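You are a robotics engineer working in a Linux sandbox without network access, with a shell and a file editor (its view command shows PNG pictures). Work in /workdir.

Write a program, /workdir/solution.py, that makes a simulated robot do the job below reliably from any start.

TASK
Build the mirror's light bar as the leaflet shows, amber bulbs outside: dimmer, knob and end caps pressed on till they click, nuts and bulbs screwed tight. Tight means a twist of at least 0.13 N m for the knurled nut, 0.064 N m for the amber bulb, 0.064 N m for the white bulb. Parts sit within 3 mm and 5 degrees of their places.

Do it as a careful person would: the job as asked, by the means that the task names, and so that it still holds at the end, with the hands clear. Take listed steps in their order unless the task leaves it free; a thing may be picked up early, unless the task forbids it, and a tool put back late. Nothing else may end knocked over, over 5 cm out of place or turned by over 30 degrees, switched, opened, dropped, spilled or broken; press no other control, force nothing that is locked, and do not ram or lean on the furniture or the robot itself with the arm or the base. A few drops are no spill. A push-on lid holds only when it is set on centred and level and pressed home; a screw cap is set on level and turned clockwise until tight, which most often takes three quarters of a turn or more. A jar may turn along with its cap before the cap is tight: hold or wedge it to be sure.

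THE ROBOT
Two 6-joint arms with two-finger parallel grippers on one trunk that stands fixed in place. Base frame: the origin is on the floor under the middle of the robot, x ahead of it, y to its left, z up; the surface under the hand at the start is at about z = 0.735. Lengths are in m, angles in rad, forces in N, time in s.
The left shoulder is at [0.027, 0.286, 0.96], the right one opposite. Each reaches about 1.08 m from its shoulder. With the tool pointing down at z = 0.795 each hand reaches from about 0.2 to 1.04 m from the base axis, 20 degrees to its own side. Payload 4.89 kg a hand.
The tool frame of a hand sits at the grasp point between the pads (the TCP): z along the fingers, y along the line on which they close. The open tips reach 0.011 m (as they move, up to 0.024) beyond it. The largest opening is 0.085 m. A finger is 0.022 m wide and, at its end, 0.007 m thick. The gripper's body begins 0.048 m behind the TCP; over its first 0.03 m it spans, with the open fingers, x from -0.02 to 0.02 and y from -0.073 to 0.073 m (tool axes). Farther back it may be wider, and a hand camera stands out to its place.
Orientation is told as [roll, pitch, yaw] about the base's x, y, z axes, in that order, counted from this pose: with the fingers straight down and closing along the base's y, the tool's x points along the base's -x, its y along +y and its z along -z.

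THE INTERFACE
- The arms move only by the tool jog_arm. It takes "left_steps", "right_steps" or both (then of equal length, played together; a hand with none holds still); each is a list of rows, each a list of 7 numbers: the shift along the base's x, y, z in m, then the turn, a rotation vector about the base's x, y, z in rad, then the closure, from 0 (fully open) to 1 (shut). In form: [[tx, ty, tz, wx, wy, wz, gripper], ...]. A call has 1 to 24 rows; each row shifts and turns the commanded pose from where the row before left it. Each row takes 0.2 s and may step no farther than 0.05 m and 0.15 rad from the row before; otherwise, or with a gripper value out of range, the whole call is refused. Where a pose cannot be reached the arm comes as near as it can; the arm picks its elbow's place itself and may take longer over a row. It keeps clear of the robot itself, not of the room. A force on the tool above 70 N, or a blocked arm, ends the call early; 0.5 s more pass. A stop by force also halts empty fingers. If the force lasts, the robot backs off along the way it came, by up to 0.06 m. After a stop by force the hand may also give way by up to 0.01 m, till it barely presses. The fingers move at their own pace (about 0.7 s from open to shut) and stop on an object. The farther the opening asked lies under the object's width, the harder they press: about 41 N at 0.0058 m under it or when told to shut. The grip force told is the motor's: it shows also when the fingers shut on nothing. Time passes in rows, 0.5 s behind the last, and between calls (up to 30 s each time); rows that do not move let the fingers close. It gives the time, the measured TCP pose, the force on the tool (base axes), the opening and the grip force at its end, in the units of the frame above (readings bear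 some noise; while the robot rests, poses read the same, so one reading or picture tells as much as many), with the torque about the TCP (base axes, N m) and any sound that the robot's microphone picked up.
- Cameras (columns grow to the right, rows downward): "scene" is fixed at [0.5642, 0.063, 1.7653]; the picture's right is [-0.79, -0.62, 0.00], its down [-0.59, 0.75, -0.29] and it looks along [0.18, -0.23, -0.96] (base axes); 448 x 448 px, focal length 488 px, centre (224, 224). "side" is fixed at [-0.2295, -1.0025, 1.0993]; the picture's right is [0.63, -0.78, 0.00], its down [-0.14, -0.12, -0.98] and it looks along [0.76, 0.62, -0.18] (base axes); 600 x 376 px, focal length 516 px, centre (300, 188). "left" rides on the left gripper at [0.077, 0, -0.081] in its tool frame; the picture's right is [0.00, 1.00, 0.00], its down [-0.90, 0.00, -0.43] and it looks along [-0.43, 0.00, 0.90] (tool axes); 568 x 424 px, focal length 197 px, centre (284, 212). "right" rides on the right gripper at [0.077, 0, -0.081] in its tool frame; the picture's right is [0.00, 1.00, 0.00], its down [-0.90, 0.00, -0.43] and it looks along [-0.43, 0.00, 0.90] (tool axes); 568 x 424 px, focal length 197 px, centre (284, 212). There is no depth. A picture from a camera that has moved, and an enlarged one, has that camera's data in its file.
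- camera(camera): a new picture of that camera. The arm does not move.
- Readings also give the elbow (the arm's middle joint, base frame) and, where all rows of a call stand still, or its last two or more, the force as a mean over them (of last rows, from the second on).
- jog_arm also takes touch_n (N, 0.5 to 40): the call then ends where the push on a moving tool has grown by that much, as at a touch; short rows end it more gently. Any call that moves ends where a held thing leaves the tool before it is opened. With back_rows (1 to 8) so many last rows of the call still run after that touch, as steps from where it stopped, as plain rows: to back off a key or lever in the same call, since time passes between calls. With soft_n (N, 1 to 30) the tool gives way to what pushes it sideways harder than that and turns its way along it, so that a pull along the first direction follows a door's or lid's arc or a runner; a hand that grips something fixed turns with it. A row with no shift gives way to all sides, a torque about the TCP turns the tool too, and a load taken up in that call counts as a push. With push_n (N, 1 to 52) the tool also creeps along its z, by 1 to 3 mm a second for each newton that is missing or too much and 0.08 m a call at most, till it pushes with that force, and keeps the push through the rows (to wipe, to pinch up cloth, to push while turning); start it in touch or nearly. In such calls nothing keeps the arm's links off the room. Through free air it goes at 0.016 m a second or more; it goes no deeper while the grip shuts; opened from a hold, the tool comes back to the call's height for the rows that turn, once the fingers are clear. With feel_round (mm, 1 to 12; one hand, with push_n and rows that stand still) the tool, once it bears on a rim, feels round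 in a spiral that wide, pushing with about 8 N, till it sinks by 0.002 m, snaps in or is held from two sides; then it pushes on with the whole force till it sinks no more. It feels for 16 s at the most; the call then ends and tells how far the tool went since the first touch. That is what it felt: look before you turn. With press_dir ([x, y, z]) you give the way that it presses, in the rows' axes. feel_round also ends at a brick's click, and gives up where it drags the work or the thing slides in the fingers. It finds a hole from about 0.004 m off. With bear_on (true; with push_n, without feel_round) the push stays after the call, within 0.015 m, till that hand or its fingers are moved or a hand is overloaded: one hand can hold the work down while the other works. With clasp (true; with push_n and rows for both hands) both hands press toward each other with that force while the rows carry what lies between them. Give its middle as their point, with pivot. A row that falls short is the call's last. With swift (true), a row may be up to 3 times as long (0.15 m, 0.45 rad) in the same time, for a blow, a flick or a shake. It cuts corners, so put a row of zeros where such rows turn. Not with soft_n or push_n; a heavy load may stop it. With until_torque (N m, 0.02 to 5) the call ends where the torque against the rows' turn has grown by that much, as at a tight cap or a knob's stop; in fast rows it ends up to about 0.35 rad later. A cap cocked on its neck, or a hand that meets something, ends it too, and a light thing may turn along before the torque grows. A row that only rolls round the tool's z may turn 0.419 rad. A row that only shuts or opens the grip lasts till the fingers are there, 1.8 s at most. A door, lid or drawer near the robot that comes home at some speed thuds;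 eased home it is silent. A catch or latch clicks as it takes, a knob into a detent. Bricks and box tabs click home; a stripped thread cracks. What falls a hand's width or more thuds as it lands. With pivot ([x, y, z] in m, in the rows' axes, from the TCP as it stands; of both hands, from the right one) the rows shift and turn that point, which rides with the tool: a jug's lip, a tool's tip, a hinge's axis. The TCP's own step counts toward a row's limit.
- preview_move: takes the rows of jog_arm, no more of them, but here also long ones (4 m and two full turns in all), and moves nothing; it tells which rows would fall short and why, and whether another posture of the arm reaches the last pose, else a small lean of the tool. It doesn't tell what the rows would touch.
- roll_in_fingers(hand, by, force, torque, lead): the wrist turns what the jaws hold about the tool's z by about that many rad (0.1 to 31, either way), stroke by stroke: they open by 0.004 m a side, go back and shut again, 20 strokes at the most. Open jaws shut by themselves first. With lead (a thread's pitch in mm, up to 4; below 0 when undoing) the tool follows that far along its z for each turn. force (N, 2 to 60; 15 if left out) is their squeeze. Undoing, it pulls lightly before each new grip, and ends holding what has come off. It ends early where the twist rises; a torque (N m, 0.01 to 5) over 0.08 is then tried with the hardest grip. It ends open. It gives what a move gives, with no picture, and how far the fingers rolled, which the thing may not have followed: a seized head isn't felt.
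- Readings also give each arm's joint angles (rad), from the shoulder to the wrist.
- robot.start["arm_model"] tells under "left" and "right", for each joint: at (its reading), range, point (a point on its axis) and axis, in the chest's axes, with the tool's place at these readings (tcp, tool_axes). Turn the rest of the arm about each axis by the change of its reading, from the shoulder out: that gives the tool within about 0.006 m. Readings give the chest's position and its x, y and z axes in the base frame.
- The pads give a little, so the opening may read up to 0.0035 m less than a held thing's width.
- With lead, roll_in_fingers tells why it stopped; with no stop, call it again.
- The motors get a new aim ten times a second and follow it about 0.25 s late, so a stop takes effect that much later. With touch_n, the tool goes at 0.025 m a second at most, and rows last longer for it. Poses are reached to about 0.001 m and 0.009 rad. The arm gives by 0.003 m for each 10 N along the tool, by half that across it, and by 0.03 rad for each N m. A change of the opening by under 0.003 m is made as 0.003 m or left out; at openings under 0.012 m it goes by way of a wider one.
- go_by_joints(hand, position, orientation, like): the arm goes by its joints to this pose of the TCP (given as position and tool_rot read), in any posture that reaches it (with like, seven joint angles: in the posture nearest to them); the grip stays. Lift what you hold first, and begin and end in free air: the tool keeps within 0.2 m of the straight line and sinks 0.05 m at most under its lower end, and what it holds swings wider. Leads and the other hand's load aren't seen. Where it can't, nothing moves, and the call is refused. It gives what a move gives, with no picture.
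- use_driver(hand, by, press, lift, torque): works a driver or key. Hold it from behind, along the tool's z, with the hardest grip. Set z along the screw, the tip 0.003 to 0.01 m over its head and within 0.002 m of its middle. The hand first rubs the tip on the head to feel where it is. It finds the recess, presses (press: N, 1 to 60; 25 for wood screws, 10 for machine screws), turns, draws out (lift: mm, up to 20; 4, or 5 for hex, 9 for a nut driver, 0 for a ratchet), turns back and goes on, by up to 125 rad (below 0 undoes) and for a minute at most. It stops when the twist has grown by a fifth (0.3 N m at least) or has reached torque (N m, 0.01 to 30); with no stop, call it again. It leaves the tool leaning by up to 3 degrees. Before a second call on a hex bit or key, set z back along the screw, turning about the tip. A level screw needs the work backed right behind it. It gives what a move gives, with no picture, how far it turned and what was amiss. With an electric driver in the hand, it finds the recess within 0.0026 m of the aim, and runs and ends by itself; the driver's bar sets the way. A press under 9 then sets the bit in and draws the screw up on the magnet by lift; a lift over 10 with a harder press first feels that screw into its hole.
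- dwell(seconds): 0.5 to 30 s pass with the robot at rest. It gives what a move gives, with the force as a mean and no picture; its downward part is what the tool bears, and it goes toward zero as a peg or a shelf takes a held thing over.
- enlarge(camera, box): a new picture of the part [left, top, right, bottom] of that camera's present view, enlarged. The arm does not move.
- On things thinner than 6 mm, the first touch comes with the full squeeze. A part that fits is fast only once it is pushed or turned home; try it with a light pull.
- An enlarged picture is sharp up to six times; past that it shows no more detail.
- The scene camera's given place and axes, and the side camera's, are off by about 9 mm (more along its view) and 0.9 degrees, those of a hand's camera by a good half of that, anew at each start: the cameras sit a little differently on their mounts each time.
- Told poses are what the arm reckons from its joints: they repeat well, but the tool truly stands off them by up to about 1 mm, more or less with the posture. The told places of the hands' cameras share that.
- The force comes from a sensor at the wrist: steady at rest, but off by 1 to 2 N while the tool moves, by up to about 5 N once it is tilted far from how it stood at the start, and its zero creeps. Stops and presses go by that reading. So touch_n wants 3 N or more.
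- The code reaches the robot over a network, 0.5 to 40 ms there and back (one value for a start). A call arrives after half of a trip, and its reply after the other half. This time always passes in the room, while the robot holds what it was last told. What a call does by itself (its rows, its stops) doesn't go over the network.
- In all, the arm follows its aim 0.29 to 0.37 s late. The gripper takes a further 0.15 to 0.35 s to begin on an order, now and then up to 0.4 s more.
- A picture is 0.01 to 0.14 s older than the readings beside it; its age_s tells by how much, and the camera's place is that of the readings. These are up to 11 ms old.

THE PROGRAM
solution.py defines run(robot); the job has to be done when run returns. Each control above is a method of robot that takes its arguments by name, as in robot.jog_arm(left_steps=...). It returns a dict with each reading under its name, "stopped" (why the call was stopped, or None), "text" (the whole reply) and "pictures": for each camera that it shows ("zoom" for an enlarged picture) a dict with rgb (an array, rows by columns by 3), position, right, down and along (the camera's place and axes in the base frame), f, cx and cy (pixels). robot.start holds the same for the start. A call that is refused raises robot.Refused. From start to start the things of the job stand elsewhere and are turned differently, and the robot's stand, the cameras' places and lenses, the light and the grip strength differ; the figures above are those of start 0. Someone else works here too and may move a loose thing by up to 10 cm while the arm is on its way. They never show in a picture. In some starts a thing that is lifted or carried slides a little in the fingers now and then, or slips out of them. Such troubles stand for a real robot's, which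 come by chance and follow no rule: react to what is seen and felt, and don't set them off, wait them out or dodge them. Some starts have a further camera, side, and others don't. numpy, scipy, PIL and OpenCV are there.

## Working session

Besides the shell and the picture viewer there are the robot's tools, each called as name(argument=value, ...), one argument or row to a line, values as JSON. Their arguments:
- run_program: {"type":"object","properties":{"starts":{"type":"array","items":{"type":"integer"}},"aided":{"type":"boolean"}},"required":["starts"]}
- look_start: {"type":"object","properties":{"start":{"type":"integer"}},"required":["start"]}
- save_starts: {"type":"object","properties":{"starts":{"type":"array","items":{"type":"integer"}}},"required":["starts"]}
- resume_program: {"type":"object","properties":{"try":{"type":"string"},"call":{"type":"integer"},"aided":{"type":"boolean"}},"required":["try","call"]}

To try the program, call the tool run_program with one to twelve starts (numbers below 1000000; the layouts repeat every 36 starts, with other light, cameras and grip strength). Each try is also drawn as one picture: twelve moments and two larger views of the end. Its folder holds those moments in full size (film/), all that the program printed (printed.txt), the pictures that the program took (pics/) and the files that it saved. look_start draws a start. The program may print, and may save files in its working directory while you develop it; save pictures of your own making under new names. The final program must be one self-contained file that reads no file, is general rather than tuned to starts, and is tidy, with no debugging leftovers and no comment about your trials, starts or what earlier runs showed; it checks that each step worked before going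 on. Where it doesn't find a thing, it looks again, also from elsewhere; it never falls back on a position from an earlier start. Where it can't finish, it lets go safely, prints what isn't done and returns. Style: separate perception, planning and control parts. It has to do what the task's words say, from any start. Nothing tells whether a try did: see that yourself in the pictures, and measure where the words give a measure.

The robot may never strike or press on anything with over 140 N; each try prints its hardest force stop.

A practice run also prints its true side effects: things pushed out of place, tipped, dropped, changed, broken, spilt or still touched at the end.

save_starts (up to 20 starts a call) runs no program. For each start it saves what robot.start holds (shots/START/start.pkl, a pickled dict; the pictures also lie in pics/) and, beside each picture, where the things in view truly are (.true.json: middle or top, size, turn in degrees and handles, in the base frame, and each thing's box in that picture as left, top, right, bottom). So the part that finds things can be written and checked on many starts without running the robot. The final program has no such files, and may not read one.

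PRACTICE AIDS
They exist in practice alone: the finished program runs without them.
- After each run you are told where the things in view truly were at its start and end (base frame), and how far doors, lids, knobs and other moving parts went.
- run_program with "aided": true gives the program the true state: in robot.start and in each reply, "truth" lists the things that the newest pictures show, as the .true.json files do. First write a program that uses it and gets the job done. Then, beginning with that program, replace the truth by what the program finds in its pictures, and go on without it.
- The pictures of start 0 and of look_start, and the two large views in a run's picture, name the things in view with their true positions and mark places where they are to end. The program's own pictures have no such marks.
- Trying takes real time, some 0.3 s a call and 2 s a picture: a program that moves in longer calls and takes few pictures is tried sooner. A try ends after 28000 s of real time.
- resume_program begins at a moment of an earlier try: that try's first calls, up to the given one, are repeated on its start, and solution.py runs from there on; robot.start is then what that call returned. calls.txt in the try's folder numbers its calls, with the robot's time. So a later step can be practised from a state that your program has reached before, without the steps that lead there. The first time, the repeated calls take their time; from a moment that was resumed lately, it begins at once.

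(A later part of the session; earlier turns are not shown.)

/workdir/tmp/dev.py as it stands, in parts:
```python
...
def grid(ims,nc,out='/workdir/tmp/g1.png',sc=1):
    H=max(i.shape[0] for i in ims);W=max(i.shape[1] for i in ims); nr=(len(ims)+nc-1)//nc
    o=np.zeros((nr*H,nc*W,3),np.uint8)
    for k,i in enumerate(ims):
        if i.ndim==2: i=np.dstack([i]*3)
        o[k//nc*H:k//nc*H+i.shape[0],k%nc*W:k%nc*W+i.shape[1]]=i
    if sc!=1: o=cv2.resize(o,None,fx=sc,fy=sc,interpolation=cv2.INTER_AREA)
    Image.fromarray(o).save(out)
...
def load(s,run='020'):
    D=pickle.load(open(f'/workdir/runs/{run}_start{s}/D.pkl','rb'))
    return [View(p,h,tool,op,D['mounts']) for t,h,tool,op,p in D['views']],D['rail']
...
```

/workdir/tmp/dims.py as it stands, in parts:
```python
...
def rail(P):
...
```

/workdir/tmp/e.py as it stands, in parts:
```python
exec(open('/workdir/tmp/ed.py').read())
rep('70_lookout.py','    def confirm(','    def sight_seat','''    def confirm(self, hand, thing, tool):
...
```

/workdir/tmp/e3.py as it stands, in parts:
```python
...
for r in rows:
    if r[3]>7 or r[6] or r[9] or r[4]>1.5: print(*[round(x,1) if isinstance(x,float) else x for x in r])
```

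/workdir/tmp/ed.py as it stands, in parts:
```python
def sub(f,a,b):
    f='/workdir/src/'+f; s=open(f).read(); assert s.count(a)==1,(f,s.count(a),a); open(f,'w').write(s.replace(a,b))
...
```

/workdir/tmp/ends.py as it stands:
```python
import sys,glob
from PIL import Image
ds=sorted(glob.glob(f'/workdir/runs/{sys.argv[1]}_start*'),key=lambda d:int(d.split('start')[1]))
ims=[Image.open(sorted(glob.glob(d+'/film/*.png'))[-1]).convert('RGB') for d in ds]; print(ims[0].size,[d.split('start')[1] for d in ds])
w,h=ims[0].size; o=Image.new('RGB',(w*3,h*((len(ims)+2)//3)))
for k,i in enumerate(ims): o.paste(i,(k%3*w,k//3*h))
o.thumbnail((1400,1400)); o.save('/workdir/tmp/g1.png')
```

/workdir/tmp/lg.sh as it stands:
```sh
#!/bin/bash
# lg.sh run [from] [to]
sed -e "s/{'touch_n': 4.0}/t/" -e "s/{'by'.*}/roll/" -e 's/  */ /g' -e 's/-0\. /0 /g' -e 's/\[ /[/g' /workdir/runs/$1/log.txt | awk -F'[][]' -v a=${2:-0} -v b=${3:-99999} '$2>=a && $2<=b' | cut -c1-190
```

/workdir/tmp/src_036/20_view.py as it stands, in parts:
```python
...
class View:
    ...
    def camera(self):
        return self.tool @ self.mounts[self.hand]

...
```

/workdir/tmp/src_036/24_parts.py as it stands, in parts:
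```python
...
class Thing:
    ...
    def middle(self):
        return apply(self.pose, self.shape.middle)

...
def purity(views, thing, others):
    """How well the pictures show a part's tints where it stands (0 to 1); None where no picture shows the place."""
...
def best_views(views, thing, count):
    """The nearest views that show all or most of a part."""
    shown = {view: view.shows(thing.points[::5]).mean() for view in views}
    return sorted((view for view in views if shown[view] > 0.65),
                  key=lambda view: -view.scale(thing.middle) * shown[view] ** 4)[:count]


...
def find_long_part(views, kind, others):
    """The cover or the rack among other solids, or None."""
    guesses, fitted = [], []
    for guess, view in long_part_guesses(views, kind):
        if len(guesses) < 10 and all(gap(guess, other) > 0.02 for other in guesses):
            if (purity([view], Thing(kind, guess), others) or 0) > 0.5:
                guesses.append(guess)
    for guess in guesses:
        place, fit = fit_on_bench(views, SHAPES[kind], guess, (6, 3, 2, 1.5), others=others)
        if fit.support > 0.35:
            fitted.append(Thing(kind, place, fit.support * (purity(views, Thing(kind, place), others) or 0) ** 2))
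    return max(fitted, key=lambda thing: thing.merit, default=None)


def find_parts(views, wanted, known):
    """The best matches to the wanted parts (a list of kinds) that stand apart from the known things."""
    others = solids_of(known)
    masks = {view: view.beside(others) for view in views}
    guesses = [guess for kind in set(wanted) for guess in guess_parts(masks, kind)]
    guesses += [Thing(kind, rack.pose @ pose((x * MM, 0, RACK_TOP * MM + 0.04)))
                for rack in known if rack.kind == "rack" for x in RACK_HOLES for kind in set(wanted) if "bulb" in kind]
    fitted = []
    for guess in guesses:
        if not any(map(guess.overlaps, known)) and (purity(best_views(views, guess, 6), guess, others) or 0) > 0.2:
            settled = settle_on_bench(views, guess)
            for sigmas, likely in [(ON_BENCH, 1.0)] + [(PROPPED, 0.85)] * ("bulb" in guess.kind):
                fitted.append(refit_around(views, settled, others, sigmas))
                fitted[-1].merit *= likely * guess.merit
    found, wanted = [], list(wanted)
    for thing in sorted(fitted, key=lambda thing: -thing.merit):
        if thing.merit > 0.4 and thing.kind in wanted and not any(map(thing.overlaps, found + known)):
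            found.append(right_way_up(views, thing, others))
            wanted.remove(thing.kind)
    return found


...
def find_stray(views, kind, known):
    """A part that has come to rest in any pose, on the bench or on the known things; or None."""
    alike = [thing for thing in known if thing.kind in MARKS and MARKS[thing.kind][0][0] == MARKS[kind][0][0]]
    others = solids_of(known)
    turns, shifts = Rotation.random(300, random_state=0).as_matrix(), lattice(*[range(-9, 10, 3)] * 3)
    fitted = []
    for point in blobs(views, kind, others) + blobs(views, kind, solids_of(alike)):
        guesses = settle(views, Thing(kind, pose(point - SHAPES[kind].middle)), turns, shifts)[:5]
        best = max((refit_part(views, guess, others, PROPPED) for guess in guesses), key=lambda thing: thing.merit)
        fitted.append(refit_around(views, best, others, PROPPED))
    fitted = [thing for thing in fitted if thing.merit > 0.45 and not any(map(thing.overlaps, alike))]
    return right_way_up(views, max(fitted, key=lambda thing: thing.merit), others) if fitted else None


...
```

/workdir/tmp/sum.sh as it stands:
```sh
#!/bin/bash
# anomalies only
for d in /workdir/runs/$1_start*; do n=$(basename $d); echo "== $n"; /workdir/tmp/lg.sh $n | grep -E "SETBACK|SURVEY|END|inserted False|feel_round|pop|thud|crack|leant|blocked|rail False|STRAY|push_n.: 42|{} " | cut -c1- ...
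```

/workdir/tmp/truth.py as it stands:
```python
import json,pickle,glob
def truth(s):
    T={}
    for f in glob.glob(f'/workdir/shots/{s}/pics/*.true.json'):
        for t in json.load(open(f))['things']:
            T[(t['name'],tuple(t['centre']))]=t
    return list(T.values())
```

resume_program(
  try="039_start62",
  call=402,
)

```text
start 62: the program ran to its end; ended at 1221 s after 18 calls; force stops 0; side effects: none; picture: runs/040_start62/film.png
truly, at the start (base frame, m): lamp rail middle [0.72, -0.233, 0.77], turned -93.0 degrees; steel cover middle [0.833, -0.191, 0.748], turned -90.0 degrees; brass rosette middle [0.899, 0.102, 0.74], turned -175.0 degrees; lamp sleeve middle [0.542, -0.5, 0.746], turned -163.0 degrees; brass rosette middle [0.624, -0.103, 0.74], turned -107.0 degrees; lamp sleeve middle [0.619, -0.524, 0.746], turned 54.0 degrees; brass rosette middle [0.526, -0.004, 0.74], turned 124.0 degrees; lamp sleeve middle [0.639, -0.227, 0.746], turned -156.0 degrees; brass rosette middle [0.565, -0.217, 0.74], turned -43.0 degrees; lamp sleeve middle [0.843, -0.547, 0.746], turned -147.0 degrees; dimmer module middle [0.627, -0.325, 0.75], turned 122.0 degrees; knurled nut middle [0.63, -0.442, 0.743], turned 32.0 degrees; end cap middle [0.858, 0.034, 0.749], turned -91.0 degrees; knurled nut middle [0.526, -0.387, 0.743], turned -51.0 degrees; end cap middle [0.819, -0.425, 0.749], turned -122.0 degrees; dimmer knob middle [0.889, -0.458, 0.743], turned -164.0 degrees
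truly, at the end (base frame, m): lamp rail middle [0.72, -0.232, 0.77], turned -94.0 degrees; steel cover middle [0.721, -0.232, 0.763], turned -94.0 degrees; brass rosette middle [0.73, -0.09, 0.781], turned 60.0 degrees; lamp sleeve middle [0.724, -0.185, 0.797], turned -165.0 degrees; brass rosette middle [0.717, -0.279, 0.781], turned 10.0 degrees; lamp sleeve middle [0.717, -0.28, 0.797], turned 63.0 degrees; brass rosette middle [0.723, -0.184, 0.781], turned 167.0 degrees; lamp sleeve middle [0.73, -0.089, 0.797], turned -173.0 degrees; brass rosette middle [0.712, -0.374, 0.781], turned -3.0 degrees; lamp sleeve middle [0.712, -0.374, 0.797], turned -61.0 degrees; dimmer module middle [0.721, -0.232, 0.77], turned 86.0 degrees; knurled nut middle [0.714, -0.327, 0.784], turned 49.0 degrees; end cap middle [0.733, -0.035, 0.764], turned -94.0 degrees; knurled nut middle [0.726, -0.137, 0.784], turned 81.0 degrees; end cap middle [0.708, -0.429, 0.764], turned 86.0 degrees; dimmer knob middle [0.721, -0.232, 0.787], turned -153.0 degrees
1215.7 None [0.6213, 0.0755, 0.9463]
1216.8 None [0.6213, 0.0755, 0.9464]
1217.8 None [0.6213, 0.0755, 0.9464]
1218.8 None [0.6213, 0.0755, 0.9464]
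1219.9 None [0.6213, 0.0755, 0.9464]
1220.9 None [0.6213, 0.0755, 0.9464]
```

```bash
cd /workdir && ls runs/040_start62/pics/*.png | tail -12; python3 - <<'E'
exec(open('/workdir/tmp/dev.py').read())
fs=sorted(glob.glob('runs/040_start62/pics/*.png'),key=lambda f:int(os.path.basename(f).split('_')[0]))[-12:]
grid([np.array(Image.open(fs[k]).convert('RGB')) for k in (0,2,10,1,3,11)],3,sc=0.8)
E
```

```text
runs/040_start62/pics/449_zoom.png
runs/040_start62/pics/450_scene.png
runs/040_start62/pics/452_zoom.png
runs/040_start62/pics/453_scene.png
runs/040_start62/pics/455_zoom.png
runs/040_start62/pics/456_scene.png
runs/040_start62/pics/458_zoom.png
runs/040_start62/pics/459_scene.png
runs/040_start62/pics/461_zoom.png
runs/040_start62/pics/462_scene.png
runs/040_start62/pics/464_zoom.png
runs/040_start62/pics/465_scene.png
```

View /workdir/tmp/g1.png

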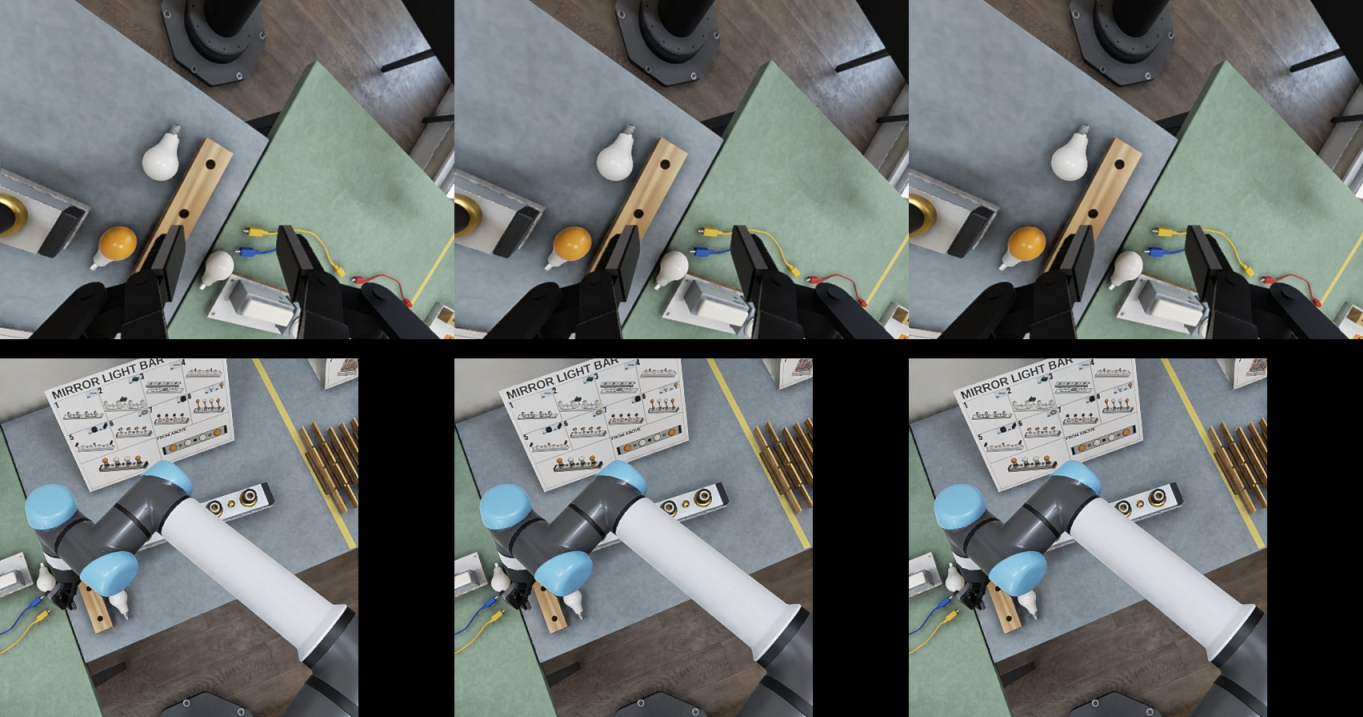

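```bash
cd /workdir && cat > solution.py <<'E'
def run(robot):
    for k in range(6):
        r=robot.jog_arm(right_steps=[[0,0,-0.0217,0,0,0,1-0.058/0.085]])
        robot.enlarge(camera="right", box=[0,0,568,424])
        print(r["t"], r.get("heard"), r["right_position"], r["right_wrist_force"])
    for k in range(3):
        r=robot.dwell(seconds=0.5)
        robot.camera(camera="scene")
        print(r["t"], r.get("heard"))
E
```

```text
(no output)
```

resume_program(
  try="039_start62",
  call=402,
)

```text
start 62: the program ran to its end; ended at 1223 s after 18 calls; force stops 0; side effects: globe bulb on the floor; picture: runs/041_start62/film.png
truly, at the start (base frame, m): lamp rail middle [0.72, -0.233, 0.77], turned -93.0 degrees; steel cover middle [0.833, -0.191, 0.748], turned -90.0 degrees; brass rosette middle [0.899, 0.102, 0.74], turned -175.0 degrees; lamp sleeve middle [0.542, -0.5, 0.746], turned -163.0 degrees; brass rosette middle [0.624, -0.103, 0.74], turned -107.0 degrees; lamp sleeve middle [0.619, -0.524, 0.746], turned 54.0 degrees; brass rosette middle [0.526, -0.004, 0.74], turned 124.0 degrees; lamp sleeve middle [0.639, -0.227, 0.746], turned -156.0 degrees; brass rosette middle [0.565, -0.217, 0.74], turned -43.0 degrees; lamp sleeve middle [0.843, -0.547, 0.746], turned -147.0 degrees; dimmer module middle [0.627, -0.325, 0.75], turned 122.0 degrees; knurled nut middle [0.63, -0.442, 0.743], turned 32.0 degrees; end cap middle [0.858, 0.034, 0.749], turned -91.0 degrees; knurled nut middle [0.526, -0.387, 0.743], turned -51.0 degrees; end cap middle [0.819, -0.425, 0.749], turned -122.0 degrees; dimmer knob middle [0.889, -0.458, 0.743], turned -164.0 degrees
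truly, at the end (base frame, m): lamp rail middle [0.72, -0.232, 0.77], turned -94.0 degrees; steel cover middle [0.721, -0.232, 0.763], turned -94.0 degrees; brass rosette middle [0.73, -0.09, 0.781], turned 60.0 degrees; lamp sleeve middle [0.724, -0.185, 0.797], turned -165.0 degrees; brass rosette middle [0.717, -0.279, 0.781], turned 10.0 degrees; lamp sleeve middle [0.717, -0.28, 0.797], turned 63.0 degrees; brass rosette middle [0.723, -0.184, 0.781], turned 167.0 degrees; lamp sleeve middle [0.73, -0.089, 0.797], turned -173.0 degrees; brass rosette middle [0.712, -0.374, 0.781], turned -3.0 degrees; lamp sleeve middle [0.712, -0.374, 0.797], turned -61.0 degrees; knurled nut middle [0.714, -0.327, 0.784], turned 49.0 degrees; end cap middle [0.733, -0.035, 0.764], turned -94.0 degrees; knurled nut middle [0.726, -0.137, 0.784], turned 81.0 degrees; end cap middle [0.708, -0.429, 0.764], turned 86.0 degrees; dimmer knob middle [0.721, -0.232, 0.787], turned -153.0 degrees; amber bulb middle [0.747, 0.023, 0.752], turned 20.0 degrees
1215.5 None [0.6213, 0.0758, 0.9244] [1.2, 2.1, 1.2]
1216.5 None [0.6212, 0.0756, 0.9028] [0.8, 1.8, 1.4]
1217.4 None [0.6211, 0.0759, 0.8811] [0.5, 1.9, 2.1]
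1218.3 None [0.6215, 0.0758, 0.8597] [1.2, 1.7, 2.0]
1219.2 None [0.6213, 0.0758, 0.8377] [0.6, 1.7, 1.8]
1220.1 thud [0.6212, 0.0754, 0.8161] [0.7, 1.9, 1.2]
1221.1 None
1222.1 None
1223.1 None
```

```bash
cd /workdir && python3 - <<'E'
exec(open('/workdir/tmp/dev.py').read())
fs=sorted(glob.glob('runs/041_start62/pics/*.png'),key=lambda f:int(os.path.basename(f).split('_')[0]))[-9:]
grid([np.array(Image.open(f).convert('RGB')) for f in fs],3,sc=0.7)
E
```

```text
(no output)
```

View /workdir/tmp/g1.png

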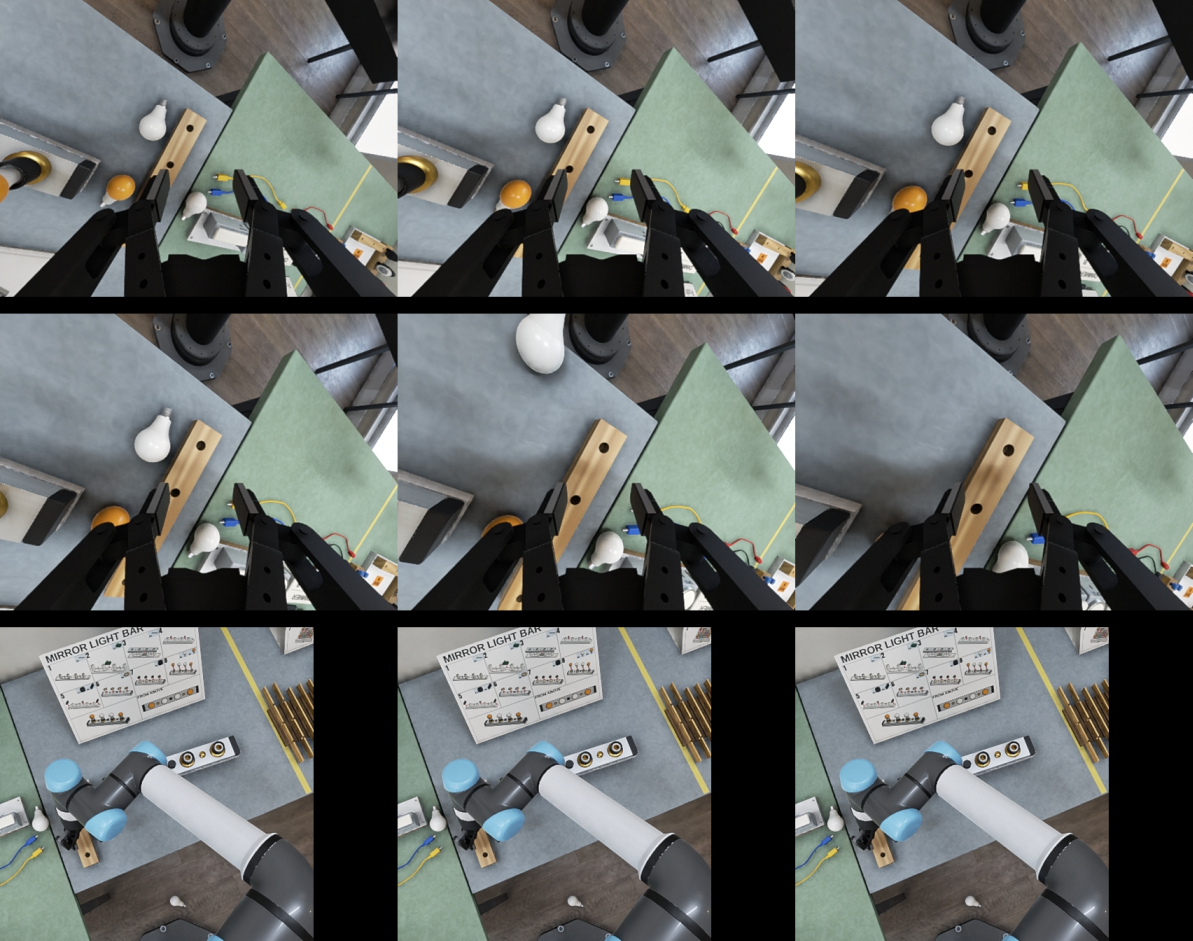

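```bash
cd /workdir && grep -n "WITHIN_REACH" src/*; sed -n 1,113p src/22_find.py; python3 - <<'E'
import pickle,glob,numpy as np,collections
M=collections.defaultdict(list)
for d in sorted(glob.glob('runs/0[23]*_start*')):
    try: D=pickle.load(open(d+'/D.pkl','rb')); St=D['states']
    except Exception: continue
    seen=set()
    for k,S in St.items():
        if S['rail'] is None: continue
        for a in S['loose']:
            dy=a[1][1,3]-S['rail'][1,3]; key=(a[0],round(dy,2))
            if abs(dy)>0.41 and key not in seen and a[0]!='rack': seen.add(key); M[a[0]].append((round(float(dy),2),round(float(a[1][0,3]),2),round(float(a[2]),2),d[5:].replace('_start','/')))
for k,v in M.items(): print(k,sorted(v))
E
```

```text
src/22_find.py:45:WITHIN_REACH = np.linalg.norm(BENCH.xy, axis=-1) < 1.3
src/24_parts.py:110:    spots = [BENCH.xy[cell] for cell in BENCH.peaks(patches * WITHIN_REACH, 0.15, 0.02, 30)]
src/24_parts.py:140:        for cell in BENCH.peaks(best * WITHIN_REACH, 0.15, 0.012, 40):
src/24_parts.py:322:    cells = BENCH.peaks(scores.max(2) * WITHIN_REACH, 0.12, 0.02, 6)


class Grid:
    """A patch of the bench in square cells, rows along x and columns along y."""

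    def __init__(self, low, high, cell=0.002):
        self.low, self.cell = np.array(low[:2], float), cell
        xs, ys = (np.arange(a, b, cell) for a, b in zip(low[:2], high[:2]))
        self.xy = np.stack(np.meshgrid(xs, ys, indexing="ij"), -1)
        self.shape = self.xy.shape[:2]

    def index(self, points):
        cells = np.round((np.asarray(points)[..., :2] - self.low) / self.cell).astype(int)
        return tuple(np.clip(cells[..., k], 0, self.shape[k] - 1) for k in (0, 1))

    def pixels(self, view, z):
        camera = view.camera
        across = (self.xy[:, :1, :1] - camera[0, 3]) * camera[0, :3] + (z - camera[2, 3]) * camera[2, :3]
        along = (self.xy[:1, :, 1:] - camera[1, 3]) * camera[1, :3]
        return view.pixels(across.astype(np.float32) + along.astype(np.float32)).astype(np.float32)

    def footprint(self, points):
        mask = np.zeros(self.shape, np.uint8)
        hull = cv2.convexHull(((points[:, 1::-1] - self.low[::-1]) / self.cell).astype(np.float32))
        cv2.fillConvexPoly(mask, np.round(hull * 16).astype(np.int32), 1, shift=4)
        return mask > 0

    def kernel(self, test, reach):
        """An averaging filter over the cells, at (x, y) in mm from its middle, that pass the test."""
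        span = np.arange(-int(reach * MM / self.cell) - 1, int(reach * MM / self.cell) + 2) * self.cell / MM
        mask = test(*np.meshgrid(span, span, indexing="ij")).astype(np.float32)
        return mask / mask.sum()

    def annulus(self, inner, outer):
        return self.kernel(lambda x, y: (np.hypot(x, y) >= inner) & (np.hypot(x, y) <= outer), outer)

    def peaks(self, score, least, apart, count):
        """Cells where a score has its highest local tops."""
        size = 2 * int(apart / self.cell) + 1
        cells = np.argwhere((score >= cv2.dilate(score, np.ones((size, size)))) & (score > least))
        return [tuple(c) for c in sorted(cells, key=lambda c: -score[tuple(c)])[:count]]


BENCH = Grid((0.36, -0.9), (1.26, 0.6))
WITHIN_REACH = np.linalg.norm(BENCH.xy, axis=-1) < 1.3


def correlate(image, kernel):
    return cv2.filter2D(image, -1, kernel, borderType=cv2.BORDER_REPLICATE)


def flat(xy, yaw=0.0, height=0.0):
    return pose((xy[0], xy[1], TABLE + height), turn(UP * yaw))


# For the long parts: the places and the height of their holes, and the radii of a hole's core and of its rim.
HOLE_ROWS = {"rail": (SOCKETS, SOCKET_TOP - 1, 5, (9.5, 12)),
             "cover": (SOCKETS, COVER_HEIGHT - 1, 11, (17, 23)),
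             "rack": (RACK_HOLES, RACK_TOP, 5, (10, 16))}


def hole_contrast(view, kind, grid):
    """How much each cell looks like one of a long part's dark holes."""
    _, height, core, rim = HOLE_ROWS[kind]
    pixels = grid.pixels(view, TABLE + height * MM)
    ink = -np.log(view.sample(view.smooth.min(2), pixels) + 40)
    seen = view.sample(np.ones_like(view.clear), pixels, nearest=True)
    ring = correlate(ink, grid.annulus(*rim))
    uneven = np.sqrt(np.maximum(correlate(ink * ink, grid.annulus(*rim)) - ring ** 2, 0))
    return (correlate(ink, grid.annulus(0, core)) - ring - 0.7 * uneven) * cv2.erode(seen, np.ones((11, 11)))


def hole_rows(view, kind):
    """Guesses (contrast, pose) at a long part, from a row of dark holes in one picture; two of them may be hidden."""
    places = np.array(HOLE_ROWS[kind][0]) * MM
    score = hole_contrast(view, kind, BENCH)
    loose = np.clip(cv2.dilate(score, np.ones((3, 3))), 0, 0.8)
    guesses = []
    for a, b in itertools.combinations([BENCH.xy[spot] for spot in BENCH.peaks(score, 0.3, 0.012, 30)], 2):
        for first, last in itertools.combinations(places, 2):
            along = (b - a) / (last - first)
            if abs(np.linalg.norm(along) - 1) < 0.06:
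                holes = a + (places - first)[:, None] * along
                place = flat(holes.mean(0), heading(along * np.sign(along[1])))
                guesses.append((loose[BENCH.index(holes)].sum(), place))
    return guesses


def fit_on_bench(views, shape, guess, reaches, sigmas=(0.01, 0.01, 0.0003, 1e-5, 1e-5, 0.1), others=()):
    """Refine a pose among other solids, in turns about the base's axes. Gives the pose and the fit."""
    def placed(x):
        return pose(guess[:3, 3] + x[:3], turn(x[3:]) @ guess[:3, :3])

    points, back = apply(guess, shape.points), inverse(guess)
    fit = fit_edges([Sighting(view, shape, lambda x, to_camera=inverse(view.camera): to_camera @ placed(x),
                              [solid.moved(back) for solid in view.around(points, others)])
                     for view in views], sigmas, np.array(reaches) * MM)
    return placed(fit.x), fit


def long_part_guesses(views, kind):
    """Pairs of a pose and the view that suggests it, the likeliest first."""
    guesses = sorted(((*guess, view) for view in views for guess in hole_rows(view, kind)), key=lambda g: -g[0])
    return [guess[1:] for guess in guesses]


def find_rail(views, shape):
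    """The rail's rough pose, or None. Each picture is taken by itself, so the cameras need no calibration."""
    for guess, view in long_part_guesses(views, "rail")[:60]:
        place, fit = fit_on_bench([view], shape, guess, (6, 3, 2, 1.5), (0.01, 0.01, 0.005, 0.01, 0.01, 0.05))
        if fit.support > 0.7 and fit.count > 100:
            return flat(place[:2, 3], heading(place[:, 0]))
    return NoneTraceback (most recent call last):
  File "<stdin>", line 11, in <module>
IndexError: tuple index out of range
```

```bash
cd /workdir && python3 - <<'E'
import pickle,glob,numpy as np,collections
M=collections.defaultdict(list)
for d in sorted(glob.glob('runs/0[23]*_start*')):
    try: D=pickle.load(open(d+'/D.pkl','rb')); St=D['states']
    except Exception: continue
    seen=set()
    for k,S in St.items():
        if S['rail'] is None: continue
        for a in S['loose']:
            dy=a[1][1,3]-S['rail'][1,3]; key=(a[0],round(dy,2))
            if len(a)>2 and abs(dy)>0.42 and key not in seen and a[0]!='rack': seen.add(key); M[a[0]].append(f"{dy:.2f}/{a[1][0,3]:.2f}/m{a[2]:.2f}/{d[5:].replace('_start','.')}")
for k,v in M.items(): print(k,*sorted(v))
D=pickle.load(open('runs/039_start62/D.pkl','rb')); S=D['states'][453]; print([(a[0],a[1][:3,3].round(3)) for a in S['loose']])
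E
```

```text
amber bulb 0.48/0.60/m0.44/025.5 0.48/0.60/m0.78/025.0 0.49/0.60/m0.45/026.5
cap -0.45/0.70/m0.81/025.16 -0.46/0.70/m0.97/025.16 0.43/0.64/m0.54/031.31 0.43/0.64/m0.95/033.8 0.44/0.54/m0.97/031.1 0.44/0.65/m0.54/031.31 0.44/0.65/m0.95/033.8 0.44/0.78/m0.81/033.7 0.45/0.61/m0.59/026.15 0.46/0.62/m0.59/026.15 0.46/0.65/m0.87/026.21 0.49/0.55/m0.79/027.20 0.51/0.60/m0.81/033.7
dimmer 0.45/0.60/m0.83/027.17 0.45/0.61/m0.68/026.15 0.45/0.65/m0.80/025.5 0.45/0.65/m0.82/026.5
white bulb -0.51/0.95/m0.40/039.62 -0.75/1.21/m0.55/028.29 0.48/0.60/m0.58/033.8 0.60/0.80/m0.61/036.53 0.61/0.76/m0.67/039.62 0.61/0.80/m0.61/036.53 0.79/1.16/m0.43/036.53
nut -0.44/0.57/m0.83/034.69Traceback (most recent call last):
  File "<stdin>", line 13, in <module>
KeyError: 453
```

```bash
cd /workdir && python3 - <<'E'
exec(open('/workdir/tmp/ed.py').read())
sub('24_parts.py','''def find_parts(views, wanted, known):''','''def at_work_place(thing, known):
    """Whether a thing lies near enough to the rail to belong to this job, and not to the benches next door."""
    return all(abs(thing.middle[1] - rail.middle[1]) < 0.55 for rail in known if rail.kind == "rail")


def find_parts(views, wanted, known):''')
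sub('24_parts.py','''    for guess in guesses:
        if not any(map(guess.overlaps, known)) and (purity(best_views(views, guess, 6), guess, others) or 0) > 0.2:
''','''    for guess in (guess for guess in guesses if at_work_place(guess, known) and not any(map(guess.overlaps, known))):
        if (purity(best_views(views, guess, 6), guess, others) or 0) > 0.2:
''')
sub('24_parts.py','''    fitted = [thing for thing in fitted if thing.merit > 0.45 and not any(map(thing.overlaps, alike))]
''','''    fitted = [thing for thing in fitted
              if thing.merit > 0.45 and at_work_place(thing, known) and not any(map(thing.overlaps, alike))]
''')
E
awk 'length>120' src/*.py; MS=6 ./dev.sh
```

```text
2495 solution.py
```

run_program(
  starts=[63,66,67,71,89,92],
)

```text
start 63: the program ran to its end; ended at 1872 s after 549 calls; force stops 0; side effects: none; picture: runs/042_start63/film.png
truly, at the start (base frame, m): lamp rail middle [0.735, -0.11, 0.77], turned -93.0 degrees; steel cover middle [0.828, -0.107, 0.748], turned -88.0 degrees; brass rosette middle [0.631, 0.011, 0.74], turned -128.0 degrees; lamp sleeve middle [0.515, -0.167, 0.746], turned 114.0 degrees; brass rosette middle [0.509, -0.29, 0.74], turned -105.0 degrees; lamp sleeve middle [0.647, -0.382, 0.746], turned 132.0 degrees; brass rosette middle [0.556, 0.073, 0.74], turned -85.0 degrees; lamp sleeve middle [0.547, -0.493, 0.746], turned -167.0 degrees; brass rosette middle [0.615, -0.241, 0.74], turned 112.0 degrees; lamp sleeve middle [1.034, -0.409, 0.746], turned 24.0 degrees; dimmer module middle [0.571, -0.369, 0.75], turned -42.0 degrees; knurled nut middle [0.651, -0.302, 0.743], turned 147.0 degrees; end cap middle [0.903, 0.004, 0.743], turned -170.0 degrees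; knurled nut middle [0.703, -0.396, 0.743], turned 36.0 degrees; end cap middle [0.826, -0.378, 0.743], turned 170.0 degrees; dimmer knob middle [0.9, -0.406, 0.743], turned -159.0 degrees
truly, at the end (base frame, m): lamp rail middle [0.733, -0.108, 0.77], turned -93.0 degrees; steel cover middle [0.734, -0.108, 0.763], turned -93.0 degrees; brass rosette middle [0.736, -0.06, 0.781], turned 123.0 degrees; lamp sleeve middle [0.74, 0.034, 0.797], turned 142.0 degrees; brass rosette middle [0.725, -0.25, 0.781], turned 7.0 degrees; lamp sleeve middle [0.735, -0.06, 0.797], turned -128.0 degrees; brass rosette middle [0.741, 0.034, 0.781], turned -116.0 degrees; lamp sleeve middle [0.726, -0.249, 0.797], turned -35.0 degrees; brass rosette middle [0.731, -0.155, 0.781], turned 125.0 degrees; lamp sleeve middle [0.731, -0.155, 0.797], turned -10.0 degrees; dimmer module middle [0.734, -0.108, 0.77], turned 87.0 degrees; knurled nut middle [0.738, -0.013, 0.784], turned -172.0 degrees; end cap middle [0.743, 0.089, 0.764], turned 85.0 degrees; knurled nut middle [0.729, -0.203, 0.784], turned 178.0 degrees; end cap middle [0.723, -0.305, 0.764], turned 87.0 degrees; dimmer knob middle [0.734, -0.108, 0.787], turned -152.0 degrees
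The light bar is built.

start 66: the program ran to its end; ended at 1833 s after 549 calls; force stops 0; side effects: none; picture: runs/042_start66/film.png
truly, at the start (base frame, m): lamp rail middle [0.708, -0.105, 0.77], turned -90.0 degrees; steel cover middle [0.823, -0.124, 0.748], turned -96.0 degrees; brass rosette middle [0.636, 0.057, 0.74], turned -98.0 degrees; lamp sleeve middle [0.583, -0.337, 0.746], turned -153.0 degrees; brass rosette middle [0.559, 0.019, 0.74], turned 72.0 degrees; lamp sleeve middle [0.682, -0.349, 0.746], turned 105.0 degrees; brass rosette middle [0.538, 0.101, 0.74], turned -69.0 degrees; lamp sleeve middle [0.926, -0.438, 0.746], turned -81.0 degrees; brass rosette middle [0.626, -0.171, 0.74], turned -130.0 degrees; lamp sleeve middle [0.772, -0.43, 0.746], turned -38.0 degrees; dimmer module middle [0.624, -0.27, 0.75], turned 89.0 degrees; knurled nut middle [0.601, -0.085, 0.743], turned -5.0 degrees; end cap middle [0.914, 0.057, 0.743], turned -149.0 degrees; knurled nut middle [0.535, -0.272, 0.743], turned -2.0 degrees; end cap middle [0.552, -0.145, 0.743], turned -170.0 degrees; dimmer knob middle [0.883, -0.375, 0.743], turned -85.0 degrees
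truly, at the end (base frame, m): lamp rail middle [0.708, -0.111, 0.77], turned -90.0 degrees; steel cover middle [0.709, -0.111, 0.763], turned -90.0 degrees; brass rosette middle [0.708, -0.063, 0.781], turned 7.0 degrees; lamp sleeve middle [0.708, 0.032, 0.797], turned -107.0 degrees; brass rosette middle [0.708, -0.158, 0.781], turned -79.0 degrees; lamp sleeve middle [0.707, -0.063, 0.797], turned 151.0 degrees; brass rosette middle [0.708, 0.032, 0.781], turned -82.0 degrees; lamp sleeve middle [0.707, -0.253, 0.797], turned -5.0 degrees; brass rosette middle [0.707, -0.253, 0.781], turned 139.0 degrees; lamp sleeve middle [0.708, -0.158, 0.797], turned 51.0 degrees; dimmer module middle [0.708, -0.111, 0.77], turned 89.0 degrees; knurled nut middle [0.708, -0.016, 0.784], turned 53.0 degrees; end cap middle [0.709, 0.086, 0.764], turned -91.0 degrees; knurled nut middle [0.708, -0.206, 0.784], turned 21.0 degrees; end cap middle [0.707, -0.309, 0.764], turned 91.0 degrees; dimmer knob middle [0.708, -0.111, 0.787], turned 13.0 degrees
The light bar is built.

start 67: the program ran to its end; ended at 2209 s after 738 calls; force stops 0; side effects: none; picture: runs/042_start67/film.png
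truly, at the start (base frame, m): lamp rail middle [0.812, -0.261, 0.77], turned -91.0 degrees; steel cover middle [0.895, -0.216, 0.748], turned -92.0 degrees; brass rosette middle [0.726, -0.161, 0.74], turned 12.0 degrees; lamp sleeve middle [0.894, -0.469, 0.746], turned 12.0 degrees; brass rosette middle [0.641, -0.097, 0.74], turned 1.0 degrees; lamp sleeve middle [0.705, -0.424, 0.746], turned -35.0 degrees; brass rosette middle [0.715, -0.091, 0.74], turned -99.0 degrees; lamp sleeve middle [0.632, -0.455, 0.746], turned -61.0 degrees; brass rosette middle [0.646, -0.224, 0.74], turned 140.0 degrees; lamp sleeve middle [0.88, -0.548, 0.746], turned 81.0 degrees; dimmer module middle [0.649, -0.321, 0.75], turned 129.0 degrees; knurled nut middle [0.706, -0.516, 0.743], turned 46.0 degrees; end cap middle [0.611, 0.099, 0.743], turned -17.0 degrees; knurled nut middle [0.795, -0.511, 0.743], turned 147.0 degrees; end cap middle [0.716, -0.595, 0.743], turned 90.0 degrees; dimmer knob middle [0.66, -0.531, 0.743], turned 26.0 degrees
truly, at the end (base frame, m): lamp rail middle [0.811, -0.26, 0.77], turned -90.0 degrees; steel cover middle [0.811, -0.26, 0.763], turned -91.0 degrees; brass rosette middle [0.811, -0.307, 0.781], turned -18.0 degrees; lamp sleeve middle [0.811, -0.306, 0.797], turned -94.0 degrees; brass rosette middle [0.811, -0.212, 0.781], turned 16.0 degrees; lamp sleeve middle [0.812, -0.117, 0.797], turned -56.0 degrees; brass rosette middle [0.812, -0.117, 0.781], turned -90.0 degrees; lamp sleeve middle [0.811, -0.212, 0.797], turned 70.0 degrees; brass rosette middle [0.81, -0.402, 0.781], turned 117.0 degrees; lamp sleeve middle [0.81, -0.401, 0.797], turned 173.0 degrees; dimmer module middle [0.811, -0.26, 0.77], turned 90.0 degrees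; knurled nut middle [0.81, -0.355, 0.784], turned 154.0 degrees; end cap middle [0.812, -0.062, 0.764], turned -90.0 degrees; knurled nut middle [0.812, -0.165, 0.784], turned 171.0 degrees; end cap middle [0.809, -0.457, 0.764], turned 89.0 degrees; dimmer knob middle [0.811, -0.26, 0.787], turned 44.0 degrees
Setback: no way is found to bring the white bulb at -48 mm.
Setback: no way is found to bring the white bulb at -48 mm.
Setback: no way is found to bring the white bulb at -48 mm.
Setback: no way is found to bring the white bulb at -48 mm.
Setback: no way is found to bring the white bulb at -48 mm.
Setback: no way is found to bring the white bulb at -48 mm.
Setback: no way is found to bring the white bulb at -48 mm.
Not done: the white bulb at -48 mm.

start 71: the program ran to its end; ended at 1875 s after 541 calls; force stops 0; side effects: none; picture: runs/042_start71/film.png
truly, at the start (base frame, m): lamp rail middle [0.743, -0.162, 0.77], turned -80.0 degrees; steel cover middle [0.917, -0.214, 0.748], turned -96.0 degrees; brass rosette middle [0.599, 0.015, 0.74], turned -60.0 degrees; lamp sleeve middle [0.64, -0.267, 0.746], turned 93.0 degrees; brass rosette middle [0.627, -0.09, 0.74], turned -33.0 degrees; lamp sleeve middle [0.79, -0.447, 0.746], turned -52.0 degrees; brass rosette middle [0.631, -0.167, 0.74], turned -88.0 degrees; lamp sleeve middle [0.849, -0.543, 0.746], turned -179.0 degrees; brass rosette middle [0.594, -0.443, 0.74], turned -95.0 degrees; lamp sleeve middle [0.948, -0.484, 0.746], turned 168.0 degrees; dimmer module middle [0.666, -0.44, 0.75], turned 159.0 degrees; knurled nut middle [0.599, -0.538, 0.743], turned 40.0 degrees; end cap middle [0.889, 0.012, 0.749], turned -116.0 degrees; knurled nut middle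 [0.572, -0.349, 0.743], turned 100.0 degrees; end cap middle [0.853, -0.456, 0.743], turned 4.0 degrees; dimmer knob middle [0.678, -0.551, 0.743], turned -34.0 degrees
truly, at the end (base frame, m): lamp rail middle [0.743, -0.166, 0.77], turned -80.0 degrees; steel cover middle [0.744, -0.165, 0.763], turned -80.0 degrees; brass rosette middle [0.717, -0.026, 0.781], turned 163.0 degrees; lamp sleeve middle [0.718, -0.026, 0.797], turned 120.0 degrees; brass rosette middle [0.735, -0.119, 0.781], turned -58.0 degrees; lamp sleeve middle [0.735, -0.119, 0.797], turned -100.0 degrees; brass rosette middle [0.751, -0.212, 0.781], turned -124.0 degrees; lamp sleeve middle [0.769, -0.305, 0.797], turned -19.0 degrees; brass rosette middle [0.769, -0.306, 0.781], turned 124.0 degrees; lamp sleeve middle [0.752, -0.213, 0.797], turned 78.0 degrees; dimmer module middle [0.744, -0.166, 0.77], turned -80.0 degrees; knurled nut middle [0.761, -0.259, 0.784], turned -176.0 degrees; end cap middle [0.707, 0.028, 0.764], turned -80.0 degrees; knurled nut middle [0.726, -0.072, 0.784], turned 125.0 degrees; end cap middle [0.779, -0.36, 0.764], turned 101.0 degrees; dimmer knob middle [0.744, -0.166, 0.787], turned 101.0 degrees
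The light bar is built.

start 89: the program ran to its end; ended at 1993 s after 650 calls; force stops 0; side effects: none; picture: runs/042_start89/film.png
truly, at the start (base frame, m): lamp rail middle [0.782, -0.269, 0.77], turned -86.0 degrees; steel cover middle [0.908, -0.252, 0.748], turned -101.0 degrees; brass rosette middle [0.687, -0.037, 0.74], turned -61.0 degrees; lamp sleeve middle [0.746, -0.543, 0.746], turned 21.0 degrees; brass rosette middle [0.643, -0.228, 0.74], turned 89.0 degrees; lamp sleeve middle [0.647, -0.532, 0.746], turned -102.0 degrees; brass rosette middle [0.654, -0.145, 0.74], turned -126.0 degrees; lamp sleeve middle [0.914, -0.528, 0.746], turned 80.0 degrees; brass rosette middle [0.636, -0.359, 0.74], turned 102.0 degrees; lamp sleeve middle [0.815, -0.584, 0.746], turned 148.0 degrees; dimmer module middle [0.683, -0.458, 0.75], turned -44.0 degrees; knurled nut middle [0.6, -0.441, 0.743], turned 115.0 degrees; end cap middle [0.779, -0.023, 0.749], turned -110.0 degrees; knurled nut middle [0.598, -0.54, 0.743], turned -66.0 degrees; end cap middle [0.914, -0.597, 0.743], turned 143.0 degrees; dimmer knob middle [0.606, -0.6, 0.743], turned 47.0 degrees
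truly, at the end (base frame, m): lamp rail middle [0.786, -0.267, 0.77], turned -86.0 degrees; steel cover middle [0.786, -0.267, 0.763], turned -86.0 degrees; brass rosette middle [0.776, -0.125, 0.781], turned 33.0 degrees; lamp sleeve middle [0.789, -0.315, 0.797], turned -20.0 degrees; brass rosette middle [0.788, -0.314, 0.781], turned -152.0 degrees; lamp sleeve middle [0.782, -0.22, 0.797], turned -156.0 degrees; brass rosette middle [0.782, -0.22, 0.781], turned 107.0 degrees; lamp sleeve middle [0.776, -0.124, 0.797], turned -169.0 degrees; brass rosette middle [0.795, -0.409, 0.781], turned 33.0 degrees; lamp sleeve middle [0.795, -0.409, 0.797], turned -102.0 degrees; dimmer module middle [0.786, -0.267, 0.77], turned 94.0 degrees; knurled nut middle [0.779, -0.172, 0.784], turned -168.0 degrees; end cap middle [0.772, -0.07, 0.764], turned -87.0 degrees; knurled nut middle [0.792, -0.362, 0.784], turned -151.0 degrees; end cap middle [0.799, -0.464, 0.764], turned 94.0 degrees; dimmer knob middle [0.786, -0.267, 0.787], turned 140.0 degrees
Setback: the nut is not where it was.
Setback: the amber bulb is not between the fingers.
Setback: the amber bulb is not between the fingers.
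The light bar is built.

start 92: the program ran to its end; ended at 1786 s after 545 calls; force stops 0; side effects: none; picture: runs/042_start92/film.png
truly, at the start (base frame, m): lamp rail middle [0.723, -0.203, 0.77], turned -94.0 degrees; steel cover middle [0.841, -0.173, 0.748], turned -91.0 degrees; brass rosette middle [0.573, 0.061, 0.74], turned -151.0 degrees; lamp sleeve middle [0.536, -0.408, 0.746], turned -56.0 degrees; brass rosette middle [0.573, -0.267, 0.74], turned -79.0 degrees; lamp sleeve middle [0.631, -0.331, 0.746], turned -90.0 degrees; brass rosette middle [0.537, -0.177, 0.74], turned -158.0 degrees; lamp sleeve middle [0.619, -0.423, 0.746], turned -83.0 degrees; brass rosette middle [0.614, -0.146, 0.74], turned -126.0 degrees; lamp sleeve middle [0.693, -0.469, 0.746], turned -103.0 degrees; dimmer module middle [0.934, -0.514, 0.75], turned 157.0 degrees; knurled nut middle [0.535, -0.546, 0.743], turned -138.0 degrees; end cap middle [0.741, 0.211, 0.743], turned 8.0 degrees; knurled nut middle [0.503, -0.288, 0.743], turned -163.0 degrees; end cap middle [0.843, -0.42, 0.743], turned -94.0 degrees; dimmer knob middle [0.56, -0.327, 0.743], turned -151.0 degrees
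truly, at the end (base frame, m): lamp rail middle [0.721, -0.203, 0.77], turned -94.0 degrees; steel cover middle [0.72, -0.203, 0.763], turned -94.0 degrees; brass rosette middle [0.731, -0.061, 0.781], turned 70.0 degrees; lamp sleeve middle [0.724, -0.156, 0.797], turned 26.0 degrees; brass rosette middle [0.709, -0.345, 0.781], turned 155.0 degrees; lamp sleeve middle [0.731, -0.061, 0.797], turned -47.0 degrees; brass rosette middle [0.716, -0.251, 0.781], turned -101.0 degrees; lamp sleeve middle [0.716, -0.251, 0.797], turned -71.0 degrees; brass rosette middle [0.724, -0.156, 0.781], turned -131.0 degrees; lamp sleeve middle [0.71, -0.345, 0.797], turned -168.0 degrees; dimmer module middle [0.721, -0.203, 0.77], turned 86.0 degrees; knurled nut middle [0.713, -0.298, 0.784], turned -144.0 degrees; end cap middle [0.735, -0.006, 0.764], turned -94.0 degrees; knurled nut middle [0.728, -0.108, 0.784], turned 118.0 degrees; end cap middle [0.706, -0.4, 0.764], turned -94.0 degrees; dimmer knob middle [0.721, -0.203, 0.787], turned -140.0 degrees
The light bar is built.
```

```bash
cd /workdir && sed -i 's/|rail False//' tmp/sum.sh; tmp/sum.sh 042 110; python3 tmp/ends.py 042; sed -i 's/if r\[3\]>7 or r\[6\] or/if r[3]>7 or r[6]>1 or/' tmp/e3.py; python3 tmp/e3.py 042
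```

```text
== 042_start63
[39] SURVEY 249s [0.7353, -0.11] 87.4 19 19 cov:0.88 rac:0.73 kno:0.99 cap:0.99 sle:0.98 cap:0.95 nut:0.93 nut
[549] END 1188s
== 042_start66
[39] SURVEY 258s [0.7076, -0.106] 89.8 19 19 cov:0.86 rac:0.79 kno:0.98 sle:0.98 sle:0.96 cap:0.96 whi:0.95 sl
[549] END 1157s
== 042_start67
[40] SURVEY 270s [0.8118, -0.2602] 89.4 19 19 cov:0.88 rac:0.63 sle:0.98 sle:0.96 sle:0.96 sle:0.95 cap:0.95 k
[500] SETBACK no way is found to bring the white bulb at -48 mm
[540] SURVEY 1106s [0.8109, -0.2595] 89.5 1 1 rac:0.87 whi:0.71
[540] SETBACK no way is found to bring the white bulb at -48 mm
[580] SURVEY 1168s [0.8108, -0.2594] 89.5 1 1 rac:0.91 whi:0.86
[580] SETBACK no way is found to bring the white bulb at -48 mm
[619] SURVEY 1236s [0.8107, -0.2595] 89.5 1 1 rac:0.90 whi:0.84
[619] SETBACK no way is found to bring the white bulb at -48 mm
[658] SURVEY 1302s [0.8108, -0.2595] 89.5 1 1 rac:0.88 whi:0.81
[658] SETBACK no way is found to bring the white bulb at -48 mm
[698] SURVEY 1365s [0.8108, -0.2596] 89.5 1 1 rac:0.89 whi:0.85
[698] SETBACK no way is found to bring the white bulb at -48 mm
[737] SURVEY 1429s [0.8108, -0.2596] 89.5 1 1 rac:0.92 whi:0.84
[737] SETBACK no way is found to bring the white bulb at -48 mm
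[738] END 1443s
== 042_start71
[39] SURVEY 249s [0.7429, -0.1615] 100.1 19 19 cov:0.87 rac:0.81 whi:0.93 cap:0.92 cap:0.90 sle:0.87 sle:0.85 
[541] END 1151s
== 042_start89
[40] SURVEY 264s [0.7819, -0.2693] 93.9 19 19 cov:0.89 rac:0.63 sle:0.99 sle:0.95 cap:0.94 sle:0.94 nut:0.93 s
[108] SETBACK the nut is not where it was
[150] SURVEY 400s [0.7826, -0.2693] 94.0 17 17 rac:0.59 sle:0.99 sle:0.97 sle:0.95 cap:0.95 sle:0.93 nut:0.90 
[526] SETBACK the amber bulb is not between the fingers
[570] SURVEY 1133s [0.785, -0.2675] 94.1 1 1 rac:0.83 amb:0.58
[575] SETBACK the amber bulb is not between the fingers
[617] SURVEY 1195s [0.785, -0.2675] 94.1 1 1 rac:0.89 amb:0.61
[650] END 1298s
== 042_start92
[40] SURVEY 248s [0.7229, -0.2032] 86.1 19 19 cov:0.94 rac:0.72 sle:0.98 cap:0.98 sle:0.97 kno:0.96 amb:0.90 s
[545] END 1140s
(640, 400) ['63', '66', '67', '71', '89', '92']
23 first touch hist [ 0  0  7 14  1  1  0  0  0] lateral pct [0.5 0.8 1.2] z [ 7.8  8.8  9.5 10.8 12.3]
Counter({'37': 9, '0': 4, '38': 2, '51': 1, '69': 1, '59': 1, '67': 1, '62': 1, '50': 1, '52': 1, '74': 1})
042_start63 482 ('22', '69') 9.5 0.4 7.7 1 False 1 []
042_start67 485 ('37', '38') 5.3 0.5 9.8 1 False 1 ['no way is found to bring the white bulb at -48 mm']
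042_start89 432 ('0', '0') 7.2 0.1 11.5 1 False 1 []
```

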